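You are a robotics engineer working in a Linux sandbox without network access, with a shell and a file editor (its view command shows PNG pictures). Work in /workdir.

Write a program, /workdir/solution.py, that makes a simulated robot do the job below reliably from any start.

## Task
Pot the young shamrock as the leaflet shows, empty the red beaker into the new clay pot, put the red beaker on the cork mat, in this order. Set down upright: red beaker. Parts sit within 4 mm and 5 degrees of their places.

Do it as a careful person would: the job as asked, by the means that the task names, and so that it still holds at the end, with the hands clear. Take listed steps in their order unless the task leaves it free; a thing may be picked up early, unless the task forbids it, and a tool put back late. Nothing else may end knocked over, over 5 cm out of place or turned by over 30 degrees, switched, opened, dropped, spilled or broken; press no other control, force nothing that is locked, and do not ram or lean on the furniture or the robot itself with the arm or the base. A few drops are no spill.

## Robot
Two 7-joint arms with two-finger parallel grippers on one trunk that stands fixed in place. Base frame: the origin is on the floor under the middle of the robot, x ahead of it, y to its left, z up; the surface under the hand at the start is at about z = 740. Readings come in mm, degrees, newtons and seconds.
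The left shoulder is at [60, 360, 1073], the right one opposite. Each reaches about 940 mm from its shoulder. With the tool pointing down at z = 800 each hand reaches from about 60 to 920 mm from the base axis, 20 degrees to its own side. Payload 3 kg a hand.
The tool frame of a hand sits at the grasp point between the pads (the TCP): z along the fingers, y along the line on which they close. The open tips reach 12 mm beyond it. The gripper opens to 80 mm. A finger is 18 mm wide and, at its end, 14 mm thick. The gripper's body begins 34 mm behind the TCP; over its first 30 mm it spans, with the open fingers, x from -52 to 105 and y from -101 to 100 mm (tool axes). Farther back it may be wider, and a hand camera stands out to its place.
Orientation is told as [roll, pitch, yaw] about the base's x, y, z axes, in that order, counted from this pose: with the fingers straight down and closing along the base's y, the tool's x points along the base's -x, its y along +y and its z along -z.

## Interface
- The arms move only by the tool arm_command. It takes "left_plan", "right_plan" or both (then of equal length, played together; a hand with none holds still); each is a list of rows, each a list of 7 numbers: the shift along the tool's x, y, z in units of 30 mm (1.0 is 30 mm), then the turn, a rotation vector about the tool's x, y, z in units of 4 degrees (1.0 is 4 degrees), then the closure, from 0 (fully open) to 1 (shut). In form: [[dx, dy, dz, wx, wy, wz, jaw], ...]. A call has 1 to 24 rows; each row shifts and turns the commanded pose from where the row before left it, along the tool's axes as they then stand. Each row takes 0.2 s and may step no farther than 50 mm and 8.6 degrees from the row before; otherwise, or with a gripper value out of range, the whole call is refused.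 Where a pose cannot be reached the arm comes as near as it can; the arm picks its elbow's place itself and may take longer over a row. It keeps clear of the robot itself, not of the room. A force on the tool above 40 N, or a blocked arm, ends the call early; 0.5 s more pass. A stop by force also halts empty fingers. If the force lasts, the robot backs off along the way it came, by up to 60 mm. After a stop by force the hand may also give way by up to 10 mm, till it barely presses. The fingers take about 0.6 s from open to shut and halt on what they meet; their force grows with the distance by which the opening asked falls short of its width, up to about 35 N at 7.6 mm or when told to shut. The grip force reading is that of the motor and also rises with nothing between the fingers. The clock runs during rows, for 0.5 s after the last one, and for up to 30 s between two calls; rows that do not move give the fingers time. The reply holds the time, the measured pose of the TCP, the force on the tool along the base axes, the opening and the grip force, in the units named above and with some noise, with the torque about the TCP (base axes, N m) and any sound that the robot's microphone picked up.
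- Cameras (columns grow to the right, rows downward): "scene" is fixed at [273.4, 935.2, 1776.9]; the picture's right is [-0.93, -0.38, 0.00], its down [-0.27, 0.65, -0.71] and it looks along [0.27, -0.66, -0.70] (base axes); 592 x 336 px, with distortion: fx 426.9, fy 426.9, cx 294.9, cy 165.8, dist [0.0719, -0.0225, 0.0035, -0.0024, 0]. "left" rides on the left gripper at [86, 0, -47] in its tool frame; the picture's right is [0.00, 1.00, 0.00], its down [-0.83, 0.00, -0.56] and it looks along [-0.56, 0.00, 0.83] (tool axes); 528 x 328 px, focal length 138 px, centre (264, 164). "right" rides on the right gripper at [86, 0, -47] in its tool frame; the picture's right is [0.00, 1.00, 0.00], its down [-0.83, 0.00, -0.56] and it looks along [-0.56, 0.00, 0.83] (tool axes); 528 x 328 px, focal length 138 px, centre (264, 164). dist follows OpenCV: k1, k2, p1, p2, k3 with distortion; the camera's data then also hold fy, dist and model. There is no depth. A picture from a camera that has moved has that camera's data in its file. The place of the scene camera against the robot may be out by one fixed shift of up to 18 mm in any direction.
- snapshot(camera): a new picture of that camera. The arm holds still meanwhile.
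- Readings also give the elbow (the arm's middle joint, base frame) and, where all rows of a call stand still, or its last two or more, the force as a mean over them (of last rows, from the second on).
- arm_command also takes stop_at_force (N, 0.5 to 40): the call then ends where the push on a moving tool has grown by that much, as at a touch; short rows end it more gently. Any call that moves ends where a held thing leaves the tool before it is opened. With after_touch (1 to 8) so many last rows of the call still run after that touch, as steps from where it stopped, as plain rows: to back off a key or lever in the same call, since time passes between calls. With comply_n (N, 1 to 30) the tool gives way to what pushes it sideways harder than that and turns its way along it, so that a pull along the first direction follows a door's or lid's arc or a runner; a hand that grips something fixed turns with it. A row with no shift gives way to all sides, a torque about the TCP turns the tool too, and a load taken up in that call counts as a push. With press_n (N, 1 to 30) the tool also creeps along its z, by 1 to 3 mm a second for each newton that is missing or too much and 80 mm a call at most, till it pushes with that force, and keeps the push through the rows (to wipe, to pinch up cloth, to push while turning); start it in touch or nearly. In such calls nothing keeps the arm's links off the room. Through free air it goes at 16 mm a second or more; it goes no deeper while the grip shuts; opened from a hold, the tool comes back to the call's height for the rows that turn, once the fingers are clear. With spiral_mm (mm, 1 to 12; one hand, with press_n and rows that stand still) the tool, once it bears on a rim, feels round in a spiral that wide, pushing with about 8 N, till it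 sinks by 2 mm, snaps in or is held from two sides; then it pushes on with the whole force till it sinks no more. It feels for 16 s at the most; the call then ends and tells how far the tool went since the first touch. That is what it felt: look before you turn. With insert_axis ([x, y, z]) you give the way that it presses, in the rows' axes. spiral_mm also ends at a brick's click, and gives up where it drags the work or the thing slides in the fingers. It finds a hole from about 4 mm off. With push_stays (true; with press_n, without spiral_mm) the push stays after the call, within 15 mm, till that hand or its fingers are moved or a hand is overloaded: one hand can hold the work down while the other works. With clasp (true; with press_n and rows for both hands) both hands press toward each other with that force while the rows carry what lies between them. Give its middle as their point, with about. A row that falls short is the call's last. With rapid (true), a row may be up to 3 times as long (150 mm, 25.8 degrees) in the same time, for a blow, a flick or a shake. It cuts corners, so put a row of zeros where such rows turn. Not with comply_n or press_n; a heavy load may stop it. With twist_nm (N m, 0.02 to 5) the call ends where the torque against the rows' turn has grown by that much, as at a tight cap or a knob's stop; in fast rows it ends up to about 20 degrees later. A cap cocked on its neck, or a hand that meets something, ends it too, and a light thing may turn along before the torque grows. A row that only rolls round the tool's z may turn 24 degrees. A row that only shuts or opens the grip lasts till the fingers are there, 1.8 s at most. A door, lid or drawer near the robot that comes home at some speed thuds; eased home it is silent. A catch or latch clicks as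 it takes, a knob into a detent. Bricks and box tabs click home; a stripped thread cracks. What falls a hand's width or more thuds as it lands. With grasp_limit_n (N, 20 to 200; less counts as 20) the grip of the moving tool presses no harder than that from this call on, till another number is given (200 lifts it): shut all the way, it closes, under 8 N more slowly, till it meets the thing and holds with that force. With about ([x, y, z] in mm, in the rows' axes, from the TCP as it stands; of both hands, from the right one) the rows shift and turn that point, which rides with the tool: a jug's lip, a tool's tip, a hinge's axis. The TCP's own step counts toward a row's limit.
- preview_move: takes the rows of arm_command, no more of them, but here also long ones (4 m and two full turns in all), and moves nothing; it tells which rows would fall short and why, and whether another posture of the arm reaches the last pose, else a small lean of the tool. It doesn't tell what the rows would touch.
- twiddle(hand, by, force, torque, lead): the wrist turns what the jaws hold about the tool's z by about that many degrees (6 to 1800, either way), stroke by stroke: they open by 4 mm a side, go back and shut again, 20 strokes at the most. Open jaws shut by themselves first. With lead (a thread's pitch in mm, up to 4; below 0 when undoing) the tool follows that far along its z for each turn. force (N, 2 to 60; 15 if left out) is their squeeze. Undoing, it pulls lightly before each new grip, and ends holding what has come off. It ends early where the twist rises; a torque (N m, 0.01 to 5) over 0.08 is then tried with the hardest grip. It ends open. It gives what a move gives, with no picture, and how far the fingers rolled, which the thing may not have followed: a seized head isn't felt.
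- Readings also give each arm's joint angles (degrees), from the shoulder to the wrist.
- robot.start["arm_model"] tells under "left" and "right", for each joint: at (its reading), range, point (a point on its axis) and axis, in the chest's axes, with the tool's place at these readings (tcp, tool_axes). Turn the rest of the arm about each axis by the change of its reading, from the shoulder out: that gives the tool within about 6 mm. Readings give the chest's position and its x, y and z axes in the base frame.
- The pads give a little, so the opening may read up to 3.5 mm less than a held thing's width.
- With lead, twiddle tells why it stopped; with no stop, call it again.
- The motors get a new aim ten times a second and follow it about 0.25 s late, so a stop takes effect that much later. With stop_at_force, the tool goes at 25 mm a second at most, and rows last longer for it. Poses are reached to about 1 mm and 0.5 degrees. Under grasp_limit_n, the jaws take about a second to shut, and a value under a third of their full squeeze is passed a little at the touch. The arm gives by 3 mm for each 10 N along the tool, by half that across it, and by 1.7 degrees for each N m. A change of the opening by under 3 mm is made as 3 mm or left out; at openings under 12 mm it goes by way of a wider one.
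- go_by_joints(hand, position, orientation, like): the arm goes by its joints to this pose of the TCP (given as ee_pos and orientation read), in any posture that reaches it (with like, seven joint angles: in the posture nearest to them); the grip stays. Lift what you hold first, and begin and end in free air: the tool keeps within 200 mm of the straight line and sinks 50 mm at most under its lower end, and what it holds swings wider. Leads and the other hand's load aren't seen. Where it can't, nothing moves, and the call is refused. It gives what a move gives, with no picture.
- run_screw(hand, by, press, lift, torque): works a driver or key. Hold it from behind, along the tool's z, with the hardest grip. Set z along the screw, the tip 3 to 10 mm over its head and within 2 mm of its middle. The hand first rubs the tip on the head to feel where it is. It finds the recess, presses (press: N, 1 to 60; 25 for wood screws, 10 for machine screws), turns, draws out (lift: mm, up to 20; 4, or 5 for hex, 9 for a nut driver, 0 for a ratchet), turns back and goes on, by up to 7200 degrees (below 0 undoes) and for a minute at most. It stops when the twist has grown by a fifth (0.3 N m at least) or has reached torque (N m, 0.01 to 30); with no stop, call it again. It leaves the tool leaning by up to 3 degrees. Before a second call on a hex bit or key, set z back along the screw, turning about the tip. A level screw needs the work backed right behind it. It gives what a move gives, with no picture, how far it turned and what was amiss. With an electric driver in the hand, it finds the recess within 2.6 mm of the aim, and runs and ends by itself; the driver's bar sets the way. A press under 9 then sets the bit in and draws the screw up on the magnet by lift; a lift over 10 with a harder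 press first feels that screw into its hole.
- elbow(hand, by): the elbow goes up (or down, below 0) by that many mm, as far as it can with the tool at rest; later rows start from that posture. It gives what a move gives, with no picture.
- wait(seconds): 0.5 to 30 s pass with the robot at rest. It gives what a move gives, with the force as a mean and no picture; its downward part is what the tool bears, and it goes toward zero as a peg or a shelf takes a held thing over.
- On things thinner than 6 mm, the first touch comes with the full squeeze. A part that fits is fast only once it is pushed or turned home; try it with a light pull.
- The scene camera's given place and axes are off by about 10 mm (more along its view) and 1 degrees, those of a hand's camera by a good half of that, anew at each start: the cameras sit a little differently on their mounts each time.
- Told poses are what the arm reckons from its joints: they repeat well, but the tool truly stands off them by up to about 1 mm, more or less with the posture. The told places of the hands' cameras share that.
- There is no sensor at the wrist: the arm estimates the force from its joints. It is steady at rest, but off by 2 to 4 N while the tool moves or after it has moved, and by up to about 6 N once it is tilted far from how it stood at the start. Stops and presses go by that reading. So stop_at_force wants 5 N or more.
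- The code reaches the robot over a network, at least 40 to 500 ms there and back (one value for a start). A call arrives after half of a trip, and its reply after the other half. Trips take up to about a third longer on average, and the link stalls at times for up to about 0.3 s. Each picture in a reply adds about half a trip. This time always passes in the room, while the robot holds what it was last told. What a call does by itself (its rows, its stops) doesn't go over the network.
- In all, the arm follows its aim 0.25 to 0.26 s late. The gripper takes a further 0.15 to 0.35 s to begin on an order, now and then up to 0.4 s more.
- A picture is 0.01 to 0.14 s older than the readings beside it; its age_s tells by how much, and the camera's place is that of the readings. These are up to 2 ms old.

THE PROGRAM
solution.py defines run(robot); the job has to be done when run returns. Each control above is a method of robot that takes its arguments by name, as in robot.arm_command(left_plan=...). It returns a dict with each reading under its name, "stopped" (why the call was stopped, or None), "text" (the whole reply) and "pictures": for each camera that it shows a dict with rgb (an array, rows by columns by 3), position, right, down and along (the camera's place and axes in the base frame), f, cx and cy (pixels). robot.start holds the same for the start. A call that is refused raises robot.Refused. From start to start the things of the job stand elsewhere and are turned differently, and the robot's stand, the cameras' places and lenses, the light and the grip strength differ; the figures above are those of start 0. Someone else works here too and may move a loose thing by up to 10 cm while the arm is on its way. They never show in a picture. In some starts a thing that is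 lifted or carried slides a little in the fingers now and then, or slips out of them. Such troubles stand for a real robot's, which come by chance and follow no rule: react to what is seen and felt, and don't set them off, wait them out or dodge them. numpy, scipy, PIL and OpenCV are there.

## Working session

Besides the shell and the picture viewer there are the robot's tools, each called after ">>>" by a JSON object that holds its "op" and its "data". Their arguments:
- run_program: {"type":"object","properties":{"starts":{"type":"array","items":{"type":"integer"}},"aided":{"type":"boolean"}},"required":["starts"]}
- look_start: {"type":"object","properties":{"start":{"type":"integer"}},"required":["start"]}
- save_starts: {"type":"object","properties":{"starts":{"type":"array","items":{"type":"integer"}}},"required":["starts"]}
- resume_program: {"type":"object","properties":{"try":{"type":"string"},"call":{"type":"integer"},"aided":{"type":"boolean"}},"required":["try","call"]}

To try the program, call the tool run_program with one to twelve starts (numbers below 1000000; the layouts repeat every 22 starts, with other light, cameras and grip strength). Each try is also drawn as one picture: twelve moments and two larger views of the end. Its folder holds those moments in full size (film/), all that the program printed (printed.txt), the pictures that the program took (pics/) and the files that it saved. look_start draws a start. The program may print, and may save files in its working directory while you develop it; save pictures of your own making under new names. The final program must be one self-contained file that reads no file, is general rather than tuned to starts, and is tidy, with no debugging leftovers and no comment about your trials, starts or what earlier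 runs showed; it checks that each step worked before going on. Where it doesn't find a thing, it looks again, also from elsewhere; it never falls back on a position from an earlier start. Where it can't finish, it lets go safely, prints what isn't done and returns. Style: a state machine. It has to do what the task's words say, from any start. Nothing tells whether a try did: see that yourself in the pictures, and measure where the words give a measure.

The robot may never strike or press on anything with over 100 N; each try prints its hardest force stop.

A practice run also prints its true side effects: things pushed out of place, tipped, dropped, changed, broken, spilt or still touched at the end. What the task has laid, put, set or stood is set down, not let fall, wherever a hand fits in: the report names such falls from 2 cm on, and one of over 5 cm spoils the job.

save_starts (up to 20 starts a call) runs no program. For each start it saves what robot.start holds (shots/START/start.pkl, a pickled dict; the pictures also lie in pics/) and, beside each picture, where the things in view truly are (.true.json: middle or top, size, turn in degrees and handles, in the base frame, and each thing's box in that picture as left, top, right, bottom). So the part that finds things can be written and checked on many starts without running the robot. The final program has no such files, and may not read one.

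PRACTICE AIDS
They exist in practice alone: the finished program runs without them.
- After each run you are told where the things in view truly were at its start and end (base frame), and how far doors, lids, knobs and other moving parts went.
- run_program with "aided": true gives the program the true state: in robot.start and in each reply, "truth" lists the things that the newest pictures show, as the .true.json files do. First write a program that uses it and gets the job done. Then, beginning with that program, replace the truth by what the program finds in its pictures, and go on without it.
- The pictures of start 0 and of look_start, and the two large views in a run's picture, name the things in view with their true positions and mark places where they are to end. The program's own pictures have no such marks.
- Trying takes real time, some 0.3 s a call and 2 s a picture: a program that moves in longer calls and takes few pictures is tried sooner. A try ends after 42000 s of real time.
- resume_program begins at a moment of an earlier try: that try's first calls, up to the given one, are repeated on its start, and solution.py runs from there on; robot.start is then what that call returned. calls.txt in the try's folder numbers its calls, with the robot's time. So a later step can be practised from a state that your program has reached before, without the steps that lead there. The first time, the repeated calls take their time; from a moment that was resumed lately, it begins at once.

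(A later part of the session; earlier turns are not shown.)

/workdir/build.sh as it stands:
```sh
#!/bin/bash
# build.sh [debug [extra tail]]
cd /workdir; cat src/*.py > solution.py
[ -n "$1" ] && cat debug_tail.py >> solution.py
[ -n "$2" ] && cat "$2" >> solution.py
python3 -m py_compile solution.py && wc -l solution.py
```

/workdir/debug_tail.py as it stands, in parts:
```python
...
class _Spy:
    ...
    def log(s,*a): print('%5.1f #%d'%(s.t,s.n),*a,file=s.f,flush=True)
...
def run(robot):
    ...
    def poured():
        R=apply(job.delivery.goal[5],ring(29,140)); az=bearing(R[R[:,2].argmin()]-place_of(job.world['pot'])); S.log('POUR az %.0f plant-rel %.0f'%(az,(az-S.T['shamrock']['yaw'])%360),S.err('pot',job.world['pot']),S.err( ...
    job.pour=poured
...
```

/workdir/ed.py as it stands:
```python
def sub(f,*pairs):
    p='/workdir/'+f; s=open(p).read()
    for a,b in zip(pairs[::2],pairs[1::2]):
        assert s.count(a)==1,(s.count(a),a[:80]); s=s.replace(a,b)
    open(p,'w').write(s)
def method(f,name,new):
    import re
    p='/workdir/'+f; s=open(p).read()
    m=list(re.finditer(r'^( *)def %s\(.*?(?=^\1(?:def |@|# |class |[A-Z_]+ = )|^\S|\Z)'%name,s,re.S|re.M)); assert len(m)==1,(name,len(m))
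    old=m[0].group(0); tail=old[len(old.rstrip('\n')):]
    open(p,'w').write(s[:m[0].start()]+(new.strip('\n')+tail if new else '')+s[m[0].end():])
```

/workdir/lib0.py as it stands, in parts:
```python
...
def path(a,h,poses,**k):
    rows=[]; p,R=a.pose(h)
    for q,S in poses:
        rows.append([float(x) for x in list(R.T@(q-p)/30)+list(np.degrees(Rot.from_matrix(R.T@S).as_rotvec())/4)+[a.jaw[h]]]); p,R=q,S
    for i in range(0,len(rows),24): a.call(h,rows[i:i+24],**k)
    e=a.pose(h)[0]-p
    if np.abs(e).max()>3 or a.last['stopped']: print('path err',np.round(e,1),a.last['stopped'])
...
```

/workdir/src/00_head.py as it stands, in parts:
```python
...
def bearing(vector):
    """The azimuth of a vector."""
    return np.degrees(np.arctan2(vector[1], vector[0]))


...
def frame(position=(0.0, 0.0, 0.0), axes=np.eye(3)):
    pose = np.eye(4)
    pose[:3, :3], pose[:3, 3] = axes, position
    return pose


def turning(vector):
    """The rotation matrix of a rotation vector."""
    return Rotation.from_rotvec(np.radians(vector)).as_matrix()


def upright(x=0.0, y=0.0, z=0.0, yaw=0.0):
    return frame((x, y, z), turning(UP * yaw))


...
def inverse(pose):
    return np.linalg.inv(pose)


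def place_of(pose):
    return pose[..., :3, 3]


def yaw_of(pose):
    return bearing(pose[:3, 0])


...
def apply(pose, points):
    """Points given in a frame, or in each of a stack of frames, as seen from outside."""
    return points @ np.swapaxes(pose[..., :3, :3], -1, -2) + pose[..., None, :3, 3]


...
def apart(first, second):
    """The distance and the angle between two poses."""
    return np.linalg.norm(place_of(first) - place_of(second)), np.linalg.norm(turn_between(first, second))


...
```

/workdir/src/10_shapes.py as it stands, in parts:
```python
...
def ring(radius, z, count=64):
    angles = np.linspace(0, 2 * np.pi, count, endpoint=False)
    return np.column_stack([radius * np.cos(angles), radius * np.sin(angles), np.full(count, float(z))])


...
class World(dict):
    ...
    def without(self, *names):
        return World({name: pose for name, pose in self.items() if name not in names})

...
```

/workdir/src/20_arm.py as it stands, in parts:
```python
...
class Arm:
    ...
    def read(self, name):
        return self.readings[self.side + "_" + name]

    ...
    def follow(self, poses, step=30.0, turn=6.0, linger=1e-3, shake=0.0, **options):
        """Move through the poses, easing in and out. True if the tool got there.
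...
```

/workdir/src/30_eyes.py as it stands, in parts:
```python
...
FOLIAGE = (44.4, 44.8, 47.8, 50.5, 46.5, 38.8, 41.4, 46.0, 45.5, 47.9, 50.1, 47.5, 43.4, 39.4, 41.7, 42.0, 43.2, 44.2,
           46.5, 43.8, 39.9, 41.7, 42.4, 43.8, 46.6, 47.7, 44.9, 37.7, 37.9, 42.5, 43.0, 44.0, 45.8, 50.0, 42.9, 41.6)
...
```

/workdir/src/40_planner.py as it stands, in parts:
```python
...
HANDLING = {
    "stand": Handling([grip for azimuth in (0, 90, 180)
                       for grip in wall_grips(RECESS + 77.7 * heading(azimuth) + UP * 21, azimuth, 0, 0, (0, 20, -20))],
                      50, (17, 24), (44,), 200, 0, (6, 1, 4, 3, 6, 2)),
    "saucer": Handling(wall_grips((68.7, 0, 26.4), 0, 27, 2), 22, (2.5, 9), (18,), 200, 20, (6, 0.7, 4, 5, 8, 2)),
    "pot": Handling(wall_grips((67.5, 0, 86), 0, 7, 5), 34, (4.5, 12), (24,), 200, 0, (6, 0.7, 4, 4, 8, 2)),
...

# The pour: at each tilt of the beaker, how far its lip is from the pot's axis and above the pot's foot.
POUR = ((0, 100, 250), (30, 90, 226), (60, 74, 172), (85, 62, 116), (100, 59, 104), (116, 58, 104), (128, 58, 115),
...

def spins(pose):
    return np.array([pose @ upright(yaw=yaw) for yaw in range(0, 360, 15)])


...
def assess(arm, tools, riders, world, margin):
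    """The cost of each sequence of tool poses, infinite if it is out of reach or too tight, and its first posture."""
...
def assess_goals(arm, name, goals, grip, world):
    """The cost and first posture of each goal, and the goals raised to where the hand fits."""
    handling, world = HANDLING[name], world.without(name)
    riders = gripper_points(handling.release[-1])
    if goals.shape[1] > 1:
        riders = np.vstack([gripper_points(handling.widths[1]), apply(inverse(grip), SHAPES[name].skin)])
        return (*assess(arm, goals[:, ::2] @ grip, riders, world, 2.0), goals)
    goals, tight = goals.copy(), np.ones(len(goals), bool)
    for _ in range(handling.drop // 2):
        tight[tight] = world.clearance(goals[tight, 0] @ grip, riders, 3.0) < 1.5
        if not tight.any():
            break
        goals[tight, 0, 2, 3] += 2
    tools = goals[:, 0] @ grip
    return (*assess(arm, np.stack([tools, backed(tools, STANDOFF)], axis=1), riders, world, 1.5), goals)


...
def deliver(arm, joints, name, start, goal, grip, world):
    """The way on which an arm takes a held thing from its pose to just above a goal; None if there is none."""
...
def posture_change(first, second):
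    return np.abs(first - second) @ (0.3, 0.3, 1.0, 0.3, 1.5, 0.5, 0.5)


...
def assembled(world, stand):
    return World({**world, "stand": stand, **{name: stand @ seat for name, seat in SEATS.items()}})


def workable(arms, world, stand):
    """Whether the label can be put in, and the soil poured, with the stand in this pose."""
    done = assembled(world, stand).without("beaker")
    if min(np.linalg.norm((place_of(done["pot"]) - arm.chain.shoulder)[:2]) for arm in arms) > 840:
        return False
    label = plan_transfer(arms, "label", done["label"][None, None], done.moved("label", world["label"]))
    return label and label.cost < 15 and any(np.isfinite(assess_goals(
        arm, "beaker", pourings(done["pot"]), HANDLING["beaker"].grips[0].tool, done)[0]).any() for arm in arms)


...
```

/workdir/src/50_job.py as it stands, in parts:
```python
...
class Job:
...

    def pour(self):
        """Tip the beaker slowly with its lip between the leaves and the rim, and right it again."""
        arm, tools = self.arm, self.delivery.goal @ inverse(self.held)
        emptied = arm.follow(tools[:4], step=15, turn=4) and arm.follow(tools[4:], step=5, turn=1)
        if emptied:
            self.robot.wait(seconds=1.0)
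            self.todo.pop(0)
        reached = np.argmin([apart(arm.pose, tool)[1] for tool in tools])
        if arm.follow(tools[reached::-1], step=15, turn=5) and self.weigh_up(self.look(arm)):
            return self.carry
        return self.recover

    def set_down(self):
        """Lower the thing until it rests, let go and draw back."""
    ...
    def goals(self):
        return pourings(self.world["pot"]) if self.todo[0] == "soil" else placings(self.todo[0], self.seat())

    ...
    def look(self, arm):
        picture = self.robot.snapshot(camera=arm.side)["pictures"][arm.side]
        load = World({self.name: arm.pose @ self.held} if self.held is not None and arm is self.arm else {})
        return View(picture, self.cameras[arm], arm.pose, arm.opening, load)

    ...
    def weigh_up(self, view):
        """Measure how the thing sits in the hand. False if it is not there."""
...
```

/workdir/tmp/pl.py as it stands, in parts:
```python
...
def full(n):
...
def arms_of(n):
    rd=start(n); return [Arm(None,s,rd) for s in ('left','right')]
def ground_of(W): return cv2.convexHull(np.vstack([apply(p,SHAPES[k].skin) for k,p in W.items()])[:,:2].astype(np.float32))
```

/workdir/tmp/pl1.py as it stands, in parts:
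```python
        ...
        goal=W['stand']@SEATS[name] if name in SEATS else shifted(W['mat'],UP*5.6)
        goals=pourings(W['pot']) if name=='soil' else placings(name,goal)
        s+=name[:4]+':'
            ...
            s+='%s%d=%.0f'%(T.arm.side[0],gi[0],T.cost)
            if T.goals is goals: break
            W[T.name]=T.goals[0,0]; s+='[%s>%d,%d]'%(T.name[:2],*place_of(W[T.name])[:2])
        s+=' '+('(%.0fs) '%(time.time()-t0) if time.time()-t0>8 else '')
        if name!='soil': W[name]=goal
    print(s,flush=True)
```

```bash
cd /workdir; cat /tmp/x_p.py; cat /tmp/pl.py; cat /tmp/p4.py
```

```text
def lip_of(P): R=apply(P,ring(29,140)); return R[R[:,2].argmin()]
def HOOK(job,S):
    job.name='beaker'; job.held=np.array(HELD); job.arm.closure=1.0; arm=job.arm
    def go():
        pot=job.world['pot']; yaw=yaw_of(job.world['shamrock'])
        goals=np.array([[upright(*place_of(pot),yaw+az+180+a*sense) @ upright(-r-OUT,0,h,-SKEW*np.sign(side)) @ frame(axes=turning((0,t,0))) @ upright(*-LIP,side) for t,r,h,a in TAB] for az in AZ for side in (90,-90,60,-60,75,-75) for sense in (-np.sign(side),)])
        job.delivery=plan_delivery(arm,'beaker',arm.pose@job.held,goals,job.world); arm.follow(job.delivery.path@inverse(job.held))
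        G=job.delivery.goal; tools=G@inverse(job.held); S.log('POURED plant-rel',[round((bearing(lip_of(g)-place_of(pot))-yaw)%360) for g in G[[4,-1]]])
        cmd=arm.command; tr=[]; job.look(arm); p0=np.array(S.T['shamrock']['centre'][:2]+[S.T['shamrock']['yaw']])
        def c2(rows,**k):
            cmd(rows,**k); tr.append('%.0f:%d,%d,%d'%(tilt_of(arm.pose@job.held),*(np.array(S.T['shamrock']['centre'][:2]+[S.T['shamrock']['yaw']])-p0)))
        arm.command=c2
        ok=arm.follow(tools[:4],step=15,turn=4) and arm.follow(tools[4:5],step=5,turn=1.5) and arm.follow(tools[5:],linger=LINGER,shake=SHAKE); S.wait(seconds=1.)
        arm.follow(tools[::-1],step=15,turn=5); arm.command=cmd; S.log('PLANT',*tr); arm.follow([shifted(arm.pose,unit((arm.chain.shoulder*(1,1.6,1)-place_of(arm.pose))*(1,1,0))*250)])
        job.park=lambda a:0; other=[a for a in job.arms if a is not arm][0]; az=bearing(lip_of(G[-3])-place_of(pot))
        for d in (heading(az)*60+UP*270,heading(az)*20+(-90,0,330),(-60,60,380)):
            ch=plan_view(other,place_of(pot)+d,place_of(pot),job.world)
            if ch and other.swing(*ch): job.look(other)
        job.todo=[]; globals()['AFTER']=False
    job.survey=go
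OLD=[(t,r,h,0) for t,r,h in POUR]; TAB=OLD; OUT=0; STEP=5; TURN=1; NOTCH=(50,130,200,275,347); TUFT=(25,97,175,245,325); AZ=NOTCH
SKEW=15
def low(r=63,a=0,dz=0): return [(0,104,250,-a),(30,94,226,-a),(60,78,172,-a),(85,r+3,112,-a),(104,r,92+dz,-a),(116,r,96+dz,-.7*a),(122,r,99+dz,-.2*a),(128,r,106+dz,.3*a),(134,r,113+dz,.8*a),(140,r,120+dz,a),(144,r,125+dz,a)]
def low(r=61,a=0,dz=0): return [(0,104,250,-a),(30,94,226,-a),(60,78,172,-a),(85,r+3,114,-a),(102,r,96+dz,-a),(111,r,97+dz,-a),(117,r,100+dz,-.5*a),(123,r,105+dz,0),(129,r,112+dz,.5*a),(135,r,119+dz,a),(144,r,128+dz,a)]

LINGER=5; SHAKE=4; SKEW=13
def low(r=62,a=30,dz=0,z=(93,95,98,103,111,125),w=(112,126)): return [(0,104,250,-a),(30,94,226,-a),(60,76,168,-a),(80,r+2,122,-a)]+[(t,r,np.interp(t,(100,112,118,124,130,143),z)+dz,np.interp(t,w,(-a,a))) for t in np.arange(100,143,2.5)]
def low(r=62,a=60,dz=0,z=(93,95,98,103,111,125),w=(111,124)): return [(0,104,250,-a),(30,94,226,-a),(60,76,168,-a),(80,r+2,122,-a)]+[(t,r,np.interp(t,(100,112,118,124,130,143),z)+dz,np.interp(t,w,(-a,0))) for t in np.arange(100,143,2.5)]
def low(r=62,a=60,dz=0,z=(93,95,98,103,111,125),w=(111,124),L=None):
    L=a if L is None else L
    return [(0,104,250,-L),(30,94,226,-L),(60,76,168,-(L+a)/2),(80,r+2,122,-a)]+[(t,r,np.interp(t,(100,112,118,124,130,143),z)+dz,np.interp(t,w,(-a,0))) for t in np.arange(100,143,2.5)]
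import glob,sys,time,os; sys.path.insert(0,'/workdir')
for m in sorted(glob.glob('/workdir/src/*.py')): exec(open(m).read())
from tools import *
KEY={'drain':'drainage disc','coir':'coir disc','plant':'shamrock'}
def layout(n):
    W=World()
    for k,t in truth(n).items():
        if k in NAMES:
            k=KEY.get(NAMES[k],NAMES[k]); P=upright(t['centre'][0],t['centre'][1],t['foot_top_z'][0],t['yaw'])
            W[k]=P@frame((0,-96.5,0)) if k=='leaflet' else P
    W['block']=shifted(W['label'],-7*UP)
    return W
import pickle
for f in surveys():
    n=int(f.split('start')[1].split('/')[0])%22
EXTRA={}
if os.path.exists('/workdir/tmp/extra.pkl'): EXTRA=pickle.load(open('/workdir/tmp/extra.pkl','rb'))
else:
    for f in surveys():
        n=int(f.split('start')[1].split('/')[0])%22; T=true_of(pickle.load(open(f,'rb')))
        EXTRA[n]={k:T[k] for k in ('mat','leaflet') if k in T}
    pickle.dump(EXTRA,open('/workdir/tmp/extra.pkl','wb'))
def full(n):
    W=layout(n)
    for k,t in EXTRA.get(n,{}).items():
        P=upright(t['centre'][0],t['centre'][1],740,t['yaw']); W[k]=P@frame((0,-96.5,0)) if k=='leaflet' else P
    W.setdefault('leaflet',upright(max(925,max(p[0,3]+SHAPES[k].radius*.8 for k,p in W.items() if abs(p[1,3])<250)+20),0,740,-90))
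    if 'mat' not in W:
        for y in range(-380,-600,-10):
            if W.distance(np.array([[620,y,750.]]),200,table=False)[0]>90: break
        W['mat']=upright(620,y,740,0)
    return W
def arms_of(n):
    rd=start(n); return [Arm(None,s,rd) for s in ('left','right')]
def ground_of(W): return cv2.convexHull(np.vstack([apply(p,SHAPES[k].skin) for k,p in W.items()])[:,:2].astype(np.float32))
exec(open('/tmp/pl.py').read())
grip=HANDLING['beaker'].grips[0].tool
def P(pot,t,r,h,side,skew): return pot@upright(-r,0,h,-skew*np.sign(side))@frame(axes=turning((0,t,0)))@upright(*-LIP,side)
for n in map(int,sys.argv[1:]):
    W=full(n); arms=arms_of(n); G=ground_of(W)
    D=assembled(W,W['stand']).without('beaker'); pot=frame(place_of(D['pot'])); print(n,place_of(pot)[:2].round())
    arm=arms[1]; arm.closure=1
    for side,skew in ((-90,15),(-75,15),(-60,15),(-45,17),(-30,22),(30,22),(45,17),(60,15),(90,15)):
        s=''
        for t,r,h in ((108,61,101),(124,61,110),(142,61,128)):
            goals=np.array([[P(pot@upright(yaw=az+180),t,r,h,side,skew)]*2 for az in range(0,360,10)])
            c,q,_=assess_goals(arm,'beaker',goals,grip,D)
            s+=' '+''.join('.' if not np.isfinite(x) else '+' if y[4]>.8 else '-' if y[4]<-.8 else 'o' for x,y in zip(c,q))
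        print('%4d'%side,s)
```

```bash
cd /workdir; cat > /tmp/e.py <<'E'
import sys; sys.path.insert(0,'/workdir')
from ed import *
f='src/40_planner.py'
s=open('/workdir/'+f).read()
a=s.index("# The pour: at each tilt"); b=s.index("def spins")
s=s[:a]+'''# The pour: at each tilt of the beaker, how far its lip is from the pot's axis and above the pot's foot, and what
# share of its sweep along the rim is still to come. The first tilts lead in, and the soil flows at the others.
POUR = np.array([(0, 104, 250, 1), (30, 94, 226, 1), (60, 76, 168, 1), (80, 64, 122, 1), (100, 62, 93, 1),
                 (111, 62, 95, 1), (118, 62, 98, 0.46), (124, 62, 103, 0), (130, 62, 111, 0), (143, 62, 125, 0)])
TILTS, LEAD_IN = (0, 30, 60, 80, *np.arange(100, 143, 2.5)), 4
LIP = np.array([29.0, 0.0, 140.0])

# The ways to pour: where the lip ends, seen from the shamrock, on which side the hand is, and how wide the sweep is.
# Under a narrow sweep the soil heaps up to the rim, and the last crumbs glance off leaves that reach far out.
POURS = list(product(range(0, 360, 15), (90, -90, 60, -60), (60, 40, 15)))
POUR_COSTS = np.array([(np.interp(end, range(0, 360, 10), FOLIAGE) - min(FOLIAGE)) / 3 + (60 - sweep) / 6
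                       for end, _, sweep in POURS])


'''+s[b:]
open('/workdir/'+f,'w').write(s)
method(f,'pourings','''
def pourings(world):
    """The goals of pouring. The beaker is skewed so that the hand stays off the leaves."""
    stages = np.column_stack([np.interp(TILTS, POUR[:, 0], column) for column in POUR.T])
    swings = {(side, sweep): np.array([
        upright(yaw=np.sign(side) * sweep * share) @ upright(-radius, 0, height, -13 * np.sign(side))
        @ frame(axes=turning((0, tilt, 0))) @ upright(*-LIP, side) for tilt, radius, height, share in stages])
        for side, sweep in {pour[1:] for pour in POURS}}
    return np.array([upright(*place_of(world["pot"]), yaw_of(world["shamrock"]) + end + 180) @ swings[side, sweep]
                     for end, side, sweep in POURS])
''')
sub(f,'''        return (*assess(arm, goals[:, ::2] @ grip, riders, world, 2.0), goals)
''','''        costs, joints = assess(arm, goals[:, ::3] @ grip, riders, world, 2.0)
        return costs + POUR_COSTS, joints, goals
''','pourings(done["pot"])','pourings(done)')
sub('src/50_job.py','pourings(self.world["pot"])','pourings(self.world)')
E
python3 /tmp/e.py; cat > /tmp/p6.py <<'E'
exec(open('/tmp/pl.py').read())
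grip=HANDLING['beaker'].grips[0].tool
for n in map(int,sys.argv[1:]):
    W=full(n); arms=arms_of(n); G=ground_of(W)
    D=assembled(W,W['stand']).without('beaker'); t0=time.time(); goals=pourings(D); s='%d %s '%(n,place_of(D['pot'])[:2].round())
    for arm in arms:
        c,q,_=assess_goals(arm,'beaker',goals,grip,D); P=np.array(POURS)
        s+=' | '+arm.side[0]+' '+' '.join('%d:%d(%.1f)'%(sw,np.isfinite(c[P[:,2]==sw]).sum(),(c-POUR_COSTS)[P[:,2]==sw].min()) for sw in (60,40,15))
    print(s,'%.1fs'%(time.time()-t0),flush=True)
E
python3 /tmp/p6.py $(seq 0 21)
```

```text
0 [814. -67.]  | l 60:4(3.5) 40:5(2.8) 15:5(2.7) | r 60:6(2.9) 40:8(2.6) 15:11(2.6) 2.0s
1 [831. -57.]  | l 60:2(3.2) 40:3(2.7) 15:4(2.7) | r 60:6(2.9) 40:5(2.6) 15:10(2.6) 2.0s
2 [785.  48.]  | l 60:4(2.7) 40:7(2.6) 15:12(2.6) | r 60:3(3.0) 40:6(2.6) 15:7(2.6) 2.2s
3 [757.  20.]  | l 60:7(2.8) 40:10(2.6) 15:13(2.6) | r 60:5(2.8) 40:8(2.6) 15:10(2.6) 2.1s
4 [691.  49.]  | l 60:11(2.6) 40:18(2.5) 15:20(2.5) | r 60:8(2.6) 40:12(2.5) 15:17(2.5) 2.5s
5 [841. -78.]  | l 60:2(4.9) 40:2(2.8) 15:4(2.8) | r 60:5(3.2) 40:5(2.7) 15:9(2.6) 1.9s
6 [ 774. -144.]  | l 60:2(3.4) 40:4(2.8) 15:5(2.7) | r 60:9(2.7) 40:14(2.6) 15:16(2.5) 2.1s
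7 [806.  19.]  | l 60:4(2.9) 40:5(2.6) 15:9(2.6) | r 60:3(3.1) 40:6(2.6) 15:7(2.6) 2.2s
8 [660. -74.]  | l 60:8(2.6) 40:14(2.5) 15:17(2.5) | r 60:17(2.6) 40:21(2.5) 15:22(2.5) 2.5s
9 [609.  25.]  | l 60:20(2.4) 40:22(2.5) 15:22(2.4) | r 60:15(2.6) 40:19(2.5) 15:21(2.5) 2.4s
10 [816. -96.]  | l 60:2(3.2) 40:3(2.7) 15:5(2.7) | r 60:4(2.7) 40:6(2.6) 15:10(2.6) 2.0s
11 [832. -61.]  | l 60:3(4.0) 40:4(2.9) 15:5(2.7) | r 60:6(2.8) 40:5(2.6) 15:8(2.6) 1.9s
12 [716.  33.]  | l 60:8(2.6) 40:15(2.5) 15:19(2.5) | r 60:7(2.6) 40:10(2.6) 15:15(2.6) 2.4s
13 [ 821. -169.]  | l 60:1(6.0) 40:1(3.1) 15:2(2.9) | r 60:5(2.8) 40:9(2.6) 15:14(2.6) 1.9s
14 [782. -46.]  | l 60:3(3.0) 40:6(2.6) 15:7(2.6) | r 60:5(2.7) 40:9(2.6) 15:14(2.6) 2.2s
15 [827. -87.]  | l 60:2(3.4) 40:4(2.9) 15:5(2.7) | r 60:5(2.9) 40:7(2.6) 15:10(2.6) 1.9s
16 [ 804. -124.]  | l 60:2(3.7) 40:3(2.8) 15:4(2.7) | r 60:6(2.8) 40:10(2.6) 15:12(2.6) 2.1s
17 [785. -23.]  | l 60:6(2.8) 40:5(2.6) 15:9(2.6) | r 60:5(2.8) 40:8(2.6) 15:10(2.6) 2.1s
18 [ 826. -258.]  | l 60:0(inf) 40:0(inf) 15:0(inf) | r 60:5(2.7) 40:10(2.6) 15:14(2.6) 1.8s
19 [767.  46.]  | l 60:5(2.7) 40:10(2.6) 15:14(2.6) | r 60:4(3.0) 40:5(2.6) 15:9(2.6) 2.2s
20 [755.  17.]  | l 60:7(2.8) 40:10(2.6) 15:13(2.6) | r 60:5(2.8) 40:7(2.6) 15:10(2.6) 2.2s
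21 [780. -71.]  | l 60:3(3.4) 40:4(2.7) 15:6(2.6) | r 60:5(2.7) 40:9(2.6) 15:14(2.6) 2.1s
```

```bash
cd /workdir; cat > /tmp/e.py <<'E'
import sys; sys.path.insert(0,'/workdir')
from ed import *
method('src/50_job.py','pour','''
    def pour(self):
        """Tip the beaker slowly, shaking it, with its lip between the leaves and the rim, and right it again."""
        arm, tools = self.arm, self.delivery.goal @ inverse(self.held)
        if (arm.follow(tools[:LEAD_IN], step=15, turn=4) and arm.follow([tools[LEAD_IN]], step=5, turn=1.5)
                and arm.follow(tools[LEAD_IN + 1:], linger=5, shake=4.5)):
            self.robot.wait(seconds=1.0)
            self.todo.pop(0)
        reached = np.argmin([apart(arm.pose, tool)[1] for tool in tools])
        if arm.follow(tools[reached::-1], step=15, turn=5) and self.weigh_up(self.look(arm)):
            return self.carry
        return self.recover
''')
sub('debug_tail.py',"R=apply(job.delivery.goal[5],ring(29,140)); az=bearing(R[R[:,2].argmin()]-place_of(job.world['pot'])); S.log('POUR az %.0f plant-rel %.0f'%(az,(az-S.T['shamrock']['yaw'])%360),",
"G_=pourings(job.world); k_=np.abs(G_-job.delivery.goal)[:,:,:2].sum(axis=(1,2,3)).argmin(); R=apply(job.delivery.goal[-1],ring(29,140)); az=bearing(R[R[:,2].argmin()]-place_of(job.world['pot'])); S.log('POUR',POURS[k_],'az %.0f plant-rel %.0f'%(az,(az-S.T['shamrock']['yaw'])%360),")
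E
python3 /tmp/e.py; python3 - <<'E'
s=open('/tmp/pl1.py').read()
s=s.replace("pourings(W['pot'])","pourings(W)")
s=s.replace("            if T.goals is goals: break\n","""            if T.goals is goals:
                if name=='soil':
                    c,q,_=assess_goals(T.arm,'beaker',goals,T.grip,W); c+=posture_change(q,T.joints)
                    k=next(k for k in np.argsort(c) if deliver(T.arm,T.joints,'beaker',T.start,goals[k],T.grip,W)); s+=str(POURS[k]).replace(' ','')
                break
""")
open('/tmp/pl1.py','w').write(s)
E
(python3 /tmp/pl1.py $(seq 0 10) > /tmp/o1 2>&1 &  python3 /tmp/pl1.py $(seq 11 21) > /tmp/o2 2>&1; wait); cat /tmp/o1 /tmp/o2
```

```text
0 sauc:r1=6 pot:l1=3 drai:l7=13 coir:l6=13 sham:r2=5 labe:l0=7 soil:r0=14(60,-90,15) beak:r0=5 
1 sauc:r1=7 pot:l1=3 drai:r7=11 coir:l9=14 sham:r2=5 labe:l0=5 soil:r0=15(45,-90,15) beak:r0=4 
2 sauc:l1=7 pot:l1=2 drai:l0=9 coir:l1=7 sham:r2=5 labe:r0=9 soil:r0=5(270,-60,60) beak:r0=4 
3 sauc:l1=7 pot:l0=2 drai:l0=6 coir:l0=7 sham:r2=6 labe:l0=6 soil:r0=14(60,-90,15) beak:r0=4 
4 sauc:l1=6 pot:l1=3 drai:l0=7 coir:l1=5 sham:r0=3 labe:l0=5 soil:r0=9(75,-60,60) beak:r0=4 
5 sauc:r1=7 pot:l1=3[po>600,180]r1=3 drai:l3=6[dr>560,180]r4=10 (13s) coir:l0=6[co>560,180]r4=10 (12s) sham:r0=4 labe:l0=5 soil:r0=11(15,-60,60) beak:r0=5 
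6 STAND r 0mm 13deg (2s) sauc:r1=6 pot:l1=3 drai:r0=7 coir:l9=14 sham:r0=3 labe:l0=10 soil:r0=7(60,-60,60) beak:r0=4 
7 sauc:l1=9 pot:l0=3 drai:l4=10 coir:l4=10 sham:r2=5 labe:l0=6 soil:r0=7(345,-60,60) beak:r0=4 
8 sauc:l1=6 pot:l1=3 drai:l3=8 coir:r6=16[sh>740,200]r8=15[co>580,140]r0=5 (16s) sham:l4=9 labe:l0=8 soil:r0=7(120,-60,60) beak:r0=4 
9 sauc:l1=6 pot:l1=3 drai:l1=6 coir:l4=10 sham:r0=3 labe:r4=11 soil:r0=7(270,-60,60) beak:r0=4 
10 sauc:r1=6 pot:l1=4 drai:l0=6[dr>560,160]r3=8 (14s) coir:l8=15 sham:r0=3 labe:l0=4[be>560,120]l0=8 soil:r0=6(60,-60,60) beak:r0=4 
11 sauc:r1=6 pot:l1=3 drai:l1=6[dr>560,160]r4=10 (15s) coir:l9=15 sham:r0=3 labe:l0=5 soil:r0=7(345,-60,60) beak:r0=4 
12 STAND l 21mm 26deg (11s) sauc:l1=6 pot:l1=3 drai:l0=7 coir:l0=5 sham:r2=6 labe:r4=11 soil:r0=8(225,-60,60) beak:r0=4 
13 sauc:r1=6 pot:r0=3 drai:l1=5[dr>600,120]r0=6 (14s) coir:l2=9[co>640,80]r1=6 (11s) sham:r0=3 labe:r4=10 soil:r0=7(345,-60,60) beak:r0=4 
14 sauc:r1=6 pot:l0=2 drai:l4=11 coir:l4=9 sham:r0=6[be>680,200]r2=4 labe:r3=7 soil:l0=7(165,60,60) beak:r0=5 
15 sauc:r1=6 pot:l0=4 drai:l1=6[dr>580,140]r3=9 (13s) coir:l0=6[co>560,160]r3=8 (14s) sham:r0=4 labe:l0=6 soil:r0=8(15,-60,60) beak:r0=4 
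16 sauc:r1=6 pot:l0=4 drai:l0=6[dr>580,140]r0=6 (14s) coir:l3=8[co>580,140]r1=6 (12s) sham:l1=5 labe:r4=8 soil:r0=12(75,-60,40) beak:r0=5 
17 sauc:r1=7 pot:l0=2 drai:l5=10 coir:l2=9 sham:r2=5 labe:l0=4[be>600,220]l0=5 soil:l0=6(195,90,60) beak:r0=4 
18 sauc:r1=6 pot:r1=7 drai:l1=5[dr>640,80]r1=6 (11s) coir:r6=12 sham:r0=4 labe:r4=9 soil:r0=7(0,-90,60) beak:r0=4 
19 sauc:r1=6 pot:l0=2 drai:l1=8 coir:l8=14 sham:r0=4[be>720,-200]r2=5 labe:r0=3[be>660,-200]r4=10 soil:r0=5(270,-60,60) beak:r0=4 
20 STAND l 42mm 26deg (12s) sauc:l0=6 pot:l0=2 drai:l0=8 coir:l1=6 sham:r0=4 labe:r0=4[be>760,-260]l4=11 soil:r0=7(150,-60,60) beak:r0=4 
21 sauc:r1=6 pot:l0=2 drai:l4=11 coir:l6=11 sham:r0=3 labe:l0=8 soil:r0=12(60,-90,40) beak:r0=4 
```

```bash
cd /workdir; sed -i 's|+ (60 - sweep) / 6|+ (60 - sweep) / 4|' src/40_planner.py; (python3 /tmp/pl1.py 0 1 > /tmp/o1 2>&1 &  python3 /tmp/pl1.py 3 16 21 > /tmp/o2 2>&1; wait); cat /tmp/o1 /tmp/o2; ./build.sh debug; cat lg.py
```

```text
0 sauc:r1=6 pot:l1=3 drai:l7=13 coir:l6=13 sham:r2=5 labe:l0=7 soil:r0=5[be>600,120]l0=7(210,90,60) (12s) beak:r0=4 
1 sauc:r1=7 pot:l1=3 drai:r7=11 coir:l9=14 sham:r2=5 labe:l0=5 soil:r0=4[be>560,-40]r0=7(345,-90,60) (13s) beak:r0=4 
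3 sauc:l1=7 pot:l0=2 drai:l0=6 coir:l0=7 sham:r2=6 labe:l0=6 soil:r0=4[be>600,-240]r0=7(345,-90,60) (29s) beak:r0=3 
16 sauc:r1=6 pot:l0=4 drai:l0=6[dr>580,140]r0=6 (15s) coir:l3=8[co>580,140]r1=6 (12s) sham:l1=5 labe:r4=8 soil:r0=14(75,-60,40) beak:r0=5 
21 sauc:r1=6 pot:l0=2 drai:l4=11 coir:l6=11 sham:r0=3 labe:l0=8 soil:r0=13(60,-90,40) beak:r0=4 
1626 solution.py
# lg.py runprefix [width]: one short block a run; repeated kinds of lines are counted
import sys,re,glob
W=int(sys.argv[2]) if len(sys.argv)>2 else 120
for d in sorted(glob.glob('/workdir/runs/%s*'%sys.argv[1]),key=lambda d:(d.split('_start')[0],int(d.split('start')[-1]))):
    seen={}; out=[]; steps=[]; end=''
    for l in open(d+'/log.txt'):
        l=re.sub(r'^ *[0-9.]+ ','',l.rstrip()); l=re.sub(r' +',' ',l).replace('TRUEMISS ','').replace(' tilt0','').replace(' disc','').replace('-0.0','0').replace('.0,',',').replace('.0)',')').replace('.0]',']')
        if re.search(r'confirm .* True|weigh_up v\d+ True|examine .* True|changed by as much|set_down -> check|grasp open .* carry|survey|judge|REL |seek v\d+ (stand|mat) True|find v\d+ \S+ True|approach -> recover',l): continue
        m=re.match(r'#\d+ choose == (\w+): (\w+) (\w)\w+ grip(\d+) cost(\d+) (ASIDE)?',l)
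        if m: steps.append('%s%s%s%s'%(m[2][:3],m[3].upper(),m[4],'*' if m[6] else '')); continue
        if ' END ' in l: end=re.sub(r' z\d+','',l.split('END todo')[1]).replace(' [] []',''); continue
        if ' POUR ' in l: steps.append('pour@'+l.split('plant-rel ')[1].split()[0]); continue
        l=re.sub(r'STOP arm_command stopped in row \d+ \(\w+ hand\): (the held thing left).*',r'\1',l); l=re.sub(r'\[[^]]*\] (\[[^]]*\]) yaw \S+',r'\1',l) if 'MOVED' in l else l
        k=re.sub(r'[-\d.]+|\[.*|e\(.*','',l)
        if k in seen: seen[k][1]+=1
        else: seen[k]=[l.replace('arm_command ','')[:W],1]; out.append(seen[k])
    print('###',d.split('/')[-1],' '.join(steps))
    for l,n in out: print(l+(' x%d'%n if n>1 else ''))
    print('END',end[:200])
```

>>> {"op": "run_program", "data": {"starts": [14,15,16,17,18,19,20,21], "aided": true}}

```text
start 14: the program ran to its end; ended at 559 s after 250 calls; force stops 0; side effects: none; picture: runs/068_start14/film.png
truly, at the start (base frame, mm): wooden pot stand middle [766.0, -48.0, 750.0], turned -84.0 degrees; yellow name label middle [688.0, -228.0, 769.0], turned -119.0 degrees; glazed saucer middle [612.0, 168.0, 753.0], turned -167.0 degrees; new clay pot middle [809.0, 149.0, 783.0], turned -88.0 degrees; drainage disc middle [611.0, 332.0, 746.0], turned 127.0 degrees; coir disc middle [835.0, 313.0, 747.0], turned 22.0 degrees; young shamrock middle [822.0, -199.0, 763.0], turned 78.0 degrees; red beaker middle [800.0, -322.0, 810.0], turned 32.0 degrees; cork mat top [642.0, -393.0, 745.0], turned -178.0 degrees; cork mat middle [642.0, -393.0, 743.0], turned -178.0 degrees; little label block middle [688.0, -228.0, 750.0], turned -119.0 degrees; second young leaf tuft middle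 [795.0, -194.0, 834.0], turned to 0.0 degrees (shut -45.0, open 60.0); third young leaf tuft middle [810.0, -222.0, 838.0], turned to 0.0 degrees (shut -45.0, open 60.0)
truly, at the end (base frame, mm): wooden pot stand middle [766.0, -48.0, 750.0], turned -84.0 degrees; yellow name label middle [680.0, -58.0, 769.0], turned -84.0 degrees; glazed saucer middle [782.0, -48.0, 759.0], turned 170.0 degrees; new clay pot middle [783.0, -46.0, 795.0], turned -100.0 degrees; coir disc middle [783.0, -45.0, 777.0], turned 13.0 degrees; young shamrock middle [783.0, -44.0, 807.0], turned 81.0 degrees; red beaker middle [640.0, -393.0, 816.0], turned 7.0 degrees; cork mat top [642.0, -393.0, 745.0], turned -178.0 degrees; cork mat middle [642.0, -393.0, 743.0], turned -178.0 degrees
truly, parts that move: second young leaf tuft turns from -45 (shut) to 60 (open) degrees: 0 at the start, -21.2 to 0 on the way, -0.7 at the end; third young leaf tuft turns from -45 (shut) to 60 (open) degrees: 0 at the start, -0.2 to 0.4 on the way, -0 at the end; first young leaf tuft turns from -45 (shut) to 60 (open) degrees: 0 at the start, 0 to 0 on the way, 0 at the end; fifth young leaf tuft turns from -45 (shut) to 60 (open) degrees: 0 at the start, 0 to 0 on the way, -0 at the end; fourth young leaf tuft turns from -45 (shut) to 60 (open) degrees: 0 at the start, -12.6 to 0 on the way, -0.6 at the end

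start 15: the program ran to its end; ended at 593 s after 275 calls; force stops 0; side effects: none; picture: runs/068_start15/film.png
truly, at the start (base frame, mm): wooden pot stand middle [812.0, -82.0, 750.0], turned -110.0 degrees; yellow name label middle [609.0, -144.0, 769.0], turned -70.0 degrees; glazed saucer middle [604.0, 166.0, 753.0], turned 111.0 degrees; new clay pot middle [829.0, 148.0, 783.0], turned -73.0 degrees; drainage disc middle [755.0, 321.0, 746.0], turned 152.0 degrees; coir disc middle [630.0, 384.0, 747.0], turned 109.0 degrees; young shamrock middle [803.0, -316.0, 763.0], turned 89.0 degrees; red beaker middle [762.0, -401.0, 810.0], turned 75.0 degrees; cork mat top [651.0, -374.0, 745.0], turned -86.0 degrees; second young leaf tuft middle [775.0, -316.0, 834.0], turned to 0.0 degrees (shut -45.0, open 60.0); third young leaf tuft middle [795.0, -341.0, 838.0], turned to 0.0 degrees (shut -45.0, open 60.0); first young leaf tuft middle [795.0, -288.0, 830.0], turned to 0.0 degrees (shut -45.0, open 60.0); little label block middle [609.0, -144.0, 750.0], turned -70.0 degrees; cork mat middle [651.0, -374.0, 743.0], turned -86.0 degrees; fifth young leaf tuft middle [826.0, -301.0, 834.0], turned to 0.0 degrees (shut -45.0, open 60.0); fourth young leaf tuft middle [824.0, -333.0, 836.0], turned to 0.0 degrees (shut -45.0, open 60.0)
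truly, at the end (base frame, mm): wooden pot stand middle [811.0, -83.0, 750.0], turned -110.0 degrees; yellow name label middle [729.0, -54.0, 769.0], turned -110.0 degrees; glazed saucer middle [825.0, -90.0, 759.0], turned 119.0 degrees; new clay pot middle [828.0, -90.0, 795.0], turned -76.0 degrees; young shamrock middle [827.0, -89.0, 807.0], turned 150.0 degrees; red beaker middle [650.0, -374.0, 816.0], turned 79.0 degrees; cork mat top [651.0, -374.0, 745.0], turned -86.0 degrees; cork mat middle [651.0, -374.0, 743.0], turned -86.0 degrees
truly, parts that move: second young leaf tuft turns from -45 (shut) to 60 (open) degrees: 0 at the start, -17.8 to 0.6 on the way, 0.5 at the end; third young leaf tuft turns from -45 (shut) to 60 (open) degrees: 0 at the start, -0.7 to 0 on the way, -0.7 at the end; first young leaf tuft turns from -45 (shut) to 60 (open) degrees: 0 at the start, -1.2 to 0 on the way, -0.5 at the end; fifth young leaf tuft turns from -45 (shut) to 60 (open) degrees: 0 at the start, -28.3 to 0 on the way, -0.4 at the end; fourth young leaf tuft turns from -45 (shut) to 60 (open) degrees: 0 at the start, 0 to 0 on the way, -0 at the end

start 16: the program ran to its end; ended at 584 s after 307 calls; force stops 0; side effects: none; picture: runs/068_start16/film.png
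truly, at the start (base frame, mm): wooden pot stand middle [788.0, -122.0, 750.0], turned -96.0 degrees; yellow name label middle [641.0, -301.0, 769.0], turned -118.0 degrees; glazed saucer middle [627.0, 153.0, 753.0], turned 59.0 degrees; new clay pot middle [835.0, 89.0, 783.0], turned -17.0 degrees; drainage disc middle [599.0, 312.0, 746.0], turned -96.0 degrees; coir disc middle [852.0, 261.0, 747.0], turned -57.0 degrees; young shamrock middle [611.0, -178.0, 763.0], turned -173.0 degrees; red beaker middle [862.0, -295.0, 810.0], turned -178.0 degrees; cork mat top [736.0, -461.0, 745.0], turned -151.0 degrees; second young leaf tuft middle [615.0, -205.0, 834.0], turned to 0.0 degrees (shut -45.0, open 60.0); first young leaf tuft middle [584.0, -189.0, 830.0], turned to 0.0 degrees (shut -45.0, open 60.0); fifth young leaf tuft middle [593.0, -157.0, 834.0], turned to 0.0 degrees (shut -45.0, open 60.0); third young leaf tuft middle [637.0, -182.0, 838.0], turned to 0.0 degrees (shut -45.0, open 60.0); fourth young leaf tuft middle [625.0, -155.0, 836.0], turned to 0.0 degrees (shut -45.0, open 60.0); little label block middle [641.0, -301.0, 750.0], turned -118.0 degrees
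truly, at the end (base frame, mm): wooden pot stand middle [788.0, -122.0, 750.0], turned -96.0 degrees; yellow name label middle [701.0, -112.0, 769.0], turned -97.0 degrees; glazed saucer middle [804.0, -126.0, 759.0], turned 38.0 degrees; new clay pot middle [804.0, -125.0, 795.0], turned -26.0 degrees; coir disc middle [806.0, -126.0, 777.0], turned 10.0 degrees; young shamrock middle [804.0, -124.0, 807.0], turned 143.0 degrees; red beaker middle [736.0, -462.0, 816.0], turned -164.0 degrees; cork mat top [736.0, -461.0, 745.0], turned -151.0 degrees
truly, parts that move: second young leaf tuft turns from -45 (shut) to 60 (open) degrees: 0 at the start, -18.3 to 0 on the way, -0.6 at the end; first young leaf tuft turns from -45 (shut) to 60 (open) degrees: 0 at the start, -4.5 to 0 on the way, -0.5 at the end; fifth young leaf tuft turns from -45 (shut) to 60 (open) degrees: 0 at the start, -29.8 to 0 on the way, -0.5 at the end; third young leaf tuft turns from -45 (shut) to 60 (open) degrees: 0 at the start, 0 to 0 on the way, -0 at the end; fourth young leaf tuft turns from -45 (shut) to 60 (open) degrees: 0 at the start, -0.7 to 0 on the way, -0.6 at the end

start 17: the program ran to its end; ended at 444 s after 252 calls; force stops 0; side effects: none; picture: runs/068_start17/film.png
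truly, at the start (base frame, mm): wooden pot stand middle [769.0, -23.0, 750.0], turned -91.0 degrees; yellow name label middle [627.0, -185.0, 769.0], turned -111.0 degrees; glazed saucer middle [648.0, 228.0, 753.0], turned -1.0 degrees; new clay pot middle [867.0, 312.0, 783.0], turned 82.0 degrees; drainage disc middle [642.0, 467.0, 746.0], turned -122.0 degrees; coir disc middle [774.0, 154.0, 747.0], turned -65.0 degrees; young shamrock middle [823.0, -156.0, 763.0], turned -2.0 degrees; red beaker middle [572.0, -20.0, 810.0], turned -14.0 degrees; cork mat top [729.0, -318.0, 745.0], turned 124.0 degrees; little label block middle [627.0, -185.0, 750.0], turned -111.0 degrees; third young leaf tuft middle [799.0, -148.0, 838.0], turned to 0.0 degrees (shut -45.0, open 60.0); fourth young leaf tuft middle [807.0, -177.0, 836.0], turned to 0.0 degrees (shut -45.0, open 60.0); second young leaf tuft middle [824.0, -128.0, 834.0], turned to 0.0 degrees (shut -45.0, open 60.0); fifth young leaf tuft middle [838.0, -179.0, 834.0], turned to 0.0 degrees (shut -45.0, open 60.0); cork mat middle [729.0, -318.0, 743.0], turned 124.0 degrees; first young leaf tuft middle [852.0, -149.0, 830.0], turned to 0.0 degrees (shut -45.0, open 60.0)
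truly, at the end (base frame, mm): wooden pot stand middle [769.0, -23.0, 750.0], turned -91.0 degrees; yellow name label middle [682.0, -20.0, 769.0], turned -91.0 degrees; glazed saucer middle [784.0, -25.0, 759.0], turned -35.0 degrees; new clay pot middle [785.0, -24.0, 795.0], turned 63.0 degrees; young shamrock middle [786.0, -21.0, 807.0], turned -1.0 degrees; red beaker middle [731.0, -318.0, 816.0], turned -25.0 degrees; cork mat top [729.0, -318.0, 745.0], turned 124.0 degrees
truly, parts that move: third young leaf tuft turns from -45 (shut) to 60 (open) degrees: 0 at the start, 0 to 1.3 on the way, 0.5 at the end; fourth young leaf tuft turns from -45 (shut) to 60 (open) degrees: 0 at the start, -12.4 to 0 on the way, -0.3 at the end; second young leaf tuft turns from -45 (shut) to 60 (open) degrees: 0 at the start, -20.8 to 0 on the way, -0.3 at the end; fifth young leaf tuft turns from -45 (shut) to 60 (open) degrees: 0 at the start, -1.9 to 0 on the way, -0.7 at the end; first young leaf tuft turns from -45 (shut) to 60 (open) degrees: 0 at the start, 0 to 0 on the way, -0 at the end

start 18: the program ran to its end; ended at 573 s after 291 calls; force stops 0; side effects: none; picture: runs/068_start18/film.png
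truly, at the start (base frame, mm): wooden pot stand middle [814.0, -247.0, 750.0], turned -133.0 degrees; yellow name label middle [640.0, -245.0, 769.0], turned -90.0 degrees; glazed saucer middle [633.0, 99.0, 753.0], turned -139.0 degrees; new clay pot middle [841.0, 67.0, 783.0], turned 111.0 degrees; drainage disc middle [772.0, 415.0, 746.0], turned -7.0 degrees; coir disc middle [633.0, 260.0, 747.0], turned 78.0 degrees; young shamrock middle [563.0, -259.0, 763.0], turned -8.0 degrees; red beaker middle [588.0, -89.0, 810.0], turned -42.0 degrees; cork mat top [605.0, -371.0, 745.0], turned -87.0 degrees; fifth young leaf tuft middle [576.0, -284.0, 834.0], turned to 0.0 degrees (shut -45.0, open 60.0); fourth young leaf tuft middle [545.0, -279.0, 836.0], turned to 0.0 degrees (shut -45.0, open 60.0); third young leaf tuft middle [540.0, -249.0, 838.0], turned to 0.0 degrees (shut -45.0, open 60.0); first young leaf tuft middle [592.0, -255.0, 830.0], turned to 0.0 degrees (shut -45.0, open 60.0); second young leaf tuft middle [566.0, -232.0, 834.0], turned to 0.0 degrees (shut -45.0, open 60.0); cork mat middle [605.0, -371.0, 743.0], turned -87.0 degrees
truly, at the end (base frame, mm): wooden pot stand middle [814.0, -247.0, 750.0], turned -133.0 degrees; yellow name label middle [750.0, -188.0, 769.0], turned -133.0 degrees; glazed saucer middle [826.0, -260.0, 759.0], turned -176.0 degrees; new clay pot middle [825.0, -260.0, 795.0], turned 82.0 degrees; drainage disc middle [828.0, -259.0, 765.0], turned -50.0 degrees; young shamrock middle [829.0, -260.0, 807.0], turned -111.0 degrees; red beaker middle [606.0, -370.0, 816.0], turned -49.0 degrees; cork mat top [605.0, -371.0, 745.0], turned -87.0 degrees; cork mat middle [605.0, -371.0, 743.0], turned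 -87.0 degrees
truly, parts that move: fifth young leaf tuft turns from -45 (shut) to 60 (open) degrees: 0 at the start, -28.6 to 0 on the way, -0.7 at the end; fourth young leaf tuft turns from -45 (shut) to 60 (open) degrees: 0 at the start, 0 to 0 on the way, -0 at the end; third young leaf tuft turns from -45 (shut) to 60 (open) degrees: 0 at the start, 0 to 0 on the way, -0 at the end; first young leaf tuft turns from -45 (shut) to 60 (open) degrees: 0 at the start, -0.6 to 0 on the way, -0.4 at the end; second young leaf tuft turns from -45 (shut) to 60 (open) degrees: 0 at the start, -18 to 0 on the way, -0.6 at the end

start 19: the program ran to its end; ended at 600 s after 323 calls; force stops 0; side effects: none; picture: runs/068_start19/film.png
truly, at the start (base frame, mm): wooden pot stand middle [766.0, 30.0, 750.0], turned -2.0 degrees; yellow name label middle [616.0, -68.0, 769.0], turned -73.0 degrees; glazed saucer middle [581.0, 285.0, 753.0], turned -114.0 degrees; new clay pot middle [802.0, 271.0, 783.0], turned -66.0 degrees; drainage disc middle [566.0, 469.0, 746.0], turned 144.0 degrees; coir disc middle [919.0, 421.0, 747.0], turned 4.0 degrees; young shamrock middle [877.0, -241.0, 763.0], turned 70.0 degrees; red beaker middle [754.0, -204.0, 810.0], turned -40.0 degrees; cork mat top [777.0, -384.0, 745.0], turned -10.0 degrees
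truly, at the end (base frame, mm): wooden pot stand middle [766.0, 30.0, 750.0], turned -2.0 degrees; yellow name label middle [763.0, -56.0, 769.0], turned -2.0 degrees; glazed saucer middle [768.0, 45.0, 759.0], turned -147.0 degrees; new clay pot middle [767.0, 46.0, 795.0], turned -82.0 degrees; young shamrock middle [767.0, 45.0, 807.0], turned 105.0 degrees; red beaker middle [777.0, -384.0, 816.0], turned -67.0 degrees; cork mat top [777.0, -384.0, 745.0], turned -10.0 degrees
truly, parts that move: second young leaf tuft turns from -45 (shut) to 60 (open) degrees: 0 at the start, -21.9 to 0 on the way, -0.6 at the end; first young leaf tuft turns from -45 (shut) to 60 (open) degrees: 0 at the start, -0.3 to 0 on the way, -0.2 at the end; third young leaf tuft turns from -45 (shut) to 60 (open) degrees: 0 at the start, 0 to 0 on the way, -0 at the end; fifth young leaf tuft turns from -45 (shut) to 60 (open) degrees: 0 at the start, -0.7 to 0 on the way, -0.7 at the end; fourth young leaf tuft turns from -45 (shut) to 60 (open) degrees: 0 at the start, -11.1 to 0 on the way, -0.5 at the end

start 20: the program ran to its end; ended at 775 s after 395 calls; force stops 0; side effects: none; picture: runs/068_start20/film.png
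truly, at the start (base frame, mm): wooden pot stand middle [770.0, 21.0, 750.0], turned 105.0 degrees; yellow name label middle [630.0, -148.0, 769.0], turned -67.0 degrees; glazed saucer middle [631.0, 238.0, 753.0], turned 103.0 degrees; new clay pot middle [842.0, 262.0, 783.0], turned -101.0 degrees; drainage disc middle [567.0, 405.0, 746.0], turned 18.0 degrees; coir disc middle [696.0, 391.0, 747.0], turned -16.0 degrees; young shamrock middle [827.0, -150.0, 763.0], turned 113.0 degrees; red beaker middle [718.0, -236.0, 810.0], turned 0.0 degrees; cork mat top [608.0, -316.0, 745.0], turned -79.0 degrees; cork mat middle [608.0, -316.0, 743.0], turned -79.0 degrees; little label block middle [630.0, -148.0, 750.0], turned -67.0 degrees; second young leaf tuft middle [801.0, -162.0, 834.0], turned to 0.0 degrees (shut -45.0, open 60.0); third young leaf tuft middle [829.0, -176.0, 838.0], turned to 0.0 degrees (shut -45.0, open 60.0); first young leaf tuft middle [808.0, -127.0, 830.0], turned to 0.0 degrees (shut -45.0, open 60.0)
truly, at the end (base frame, mm): wooden pot stand middle [732.0, 43.0, 750.0], turned 131.0 degrees; yellow name label middle [798.0, 100.0, 769.0], turned 131.0 degrees; glazed saucer middle [718.0, 34.0, 759.0], turned 85.0 degrees; new clay pot middle [719.0, 33.0, 795.0], turned -76.0 degrees; young shamrock middle [718.0, 31.0, 807.0], turned 153.0 degrees; red beaker middle [608.0, -317.0, 816.0], turned -2.0 degrees; cork mat top [608.0, -316.0, 745.0], turned -79.0 degrees; cork mat middle [608.0, -316.0, 743.0], turned -79.0 degrees
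truly, parts that move: second young leaf tuft turns from -45 (shut) to 60 (open) degrees: 0 at the start, -19.9 to 0 on the way, -0.6 at the end; third young leaf tuft turns from -45 (shut) to 60 (open) degrees: 0 at the start, -0.7 to 0.1 on the way, -0.5 at the end; first young leaf tuft turns from -45 (shut) to 60 (open) degrees: 0 at the start, -5.4 to 0 on the way, -0.6 at the end; fifth young leaf tuft turns from -45 (shut) to 60 (open) degrees: 0 at the start, -36.6 to 0 on the way, -0.5 at the end; fourth young leaf tuft turns from -45 (shut) to 60 (open) degrees: 0 at the start, 0 to 0 on the way, 0 at the end

start 21: the program ran to its end; ended at 472 s after 260 calls; force stops 0; side effects: none; picture: runs/068_start21/film.png
truly, at the start (base frame, mm): wooden pot stand middle [764.0, -71.0, 750.0], turned -89.0 degrees; yellow name label middle [631.0, -218.0, 769.0], turned -63.0 degrees; glazed saucer middle [657.0, 156.0, 753.0], turned -86.0 degrees; new clay pot middle [839.0, 196.0, 783.0], turned -105.0 degrees; drainage disc middle [592.0, 296.0, 746.0], turned 154.0 degrees; coir disc middle [905.0, 375.0, 747.0], turned -97.0 degrees; young shamrock middle [779.0, -325.0, 763.0], turned -88.0 degrees; red beaker middle [744.0, -236.0, 810.0], turned -176.0 degrees; cork mat top [597.0, -356.0, 745.0], turned 6.0 degrees
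truly, at the end (base frame, mm): wooden pot stand middle [764.0, -71.0, 750.0], turned -89.0 degrees; yellow name label middle [676.0, -73.0, 769.0], turned -89.0 degrees; glazed saucer middle [779.0, -72.0, 759.0], turned -130.0 degrees; new clay pot middle [780.0, -71.0, 795.0], turned -122.0 degrees; young shamrock middle [779.0, -69.0, 807.0], turned -83.0 degrees; red beaker middle [598.0, -354.0, 816.0], turned 127.0 degrees; cork mat top [597.0, -356.0, 745.0], turned 6.0 degrees; cork mat middle [597.0, -356.0, 743.0], turned 6.0 degrees
truly, parts that move: third young leaf tuft turns from -45 (shut) to 60 (open) degrees: 0 at the start, 0 to 0 on the way, 0 at the end; fourth young leaf tuft turns from -45 (shut) to 60 (open) degrees: 0 at the start, 0 to 0 on the way, -0 at the end; second young leaf tuft turns from -45 (shut) to 60 (open) degrees: 0 at the start, -18 to 0 on the way, -0.6 at the end; fifth young leaf tuft turns from -45 (shut) to 60 (open) degrees: 0 at the start, -28.8 to 0 on the way, -0.5 at the end; first young leaf tuft turns from -45 (shut) to 60 (open) degrees: 0 at the start, -1 to 0 on the way, -0.4 at the end
```

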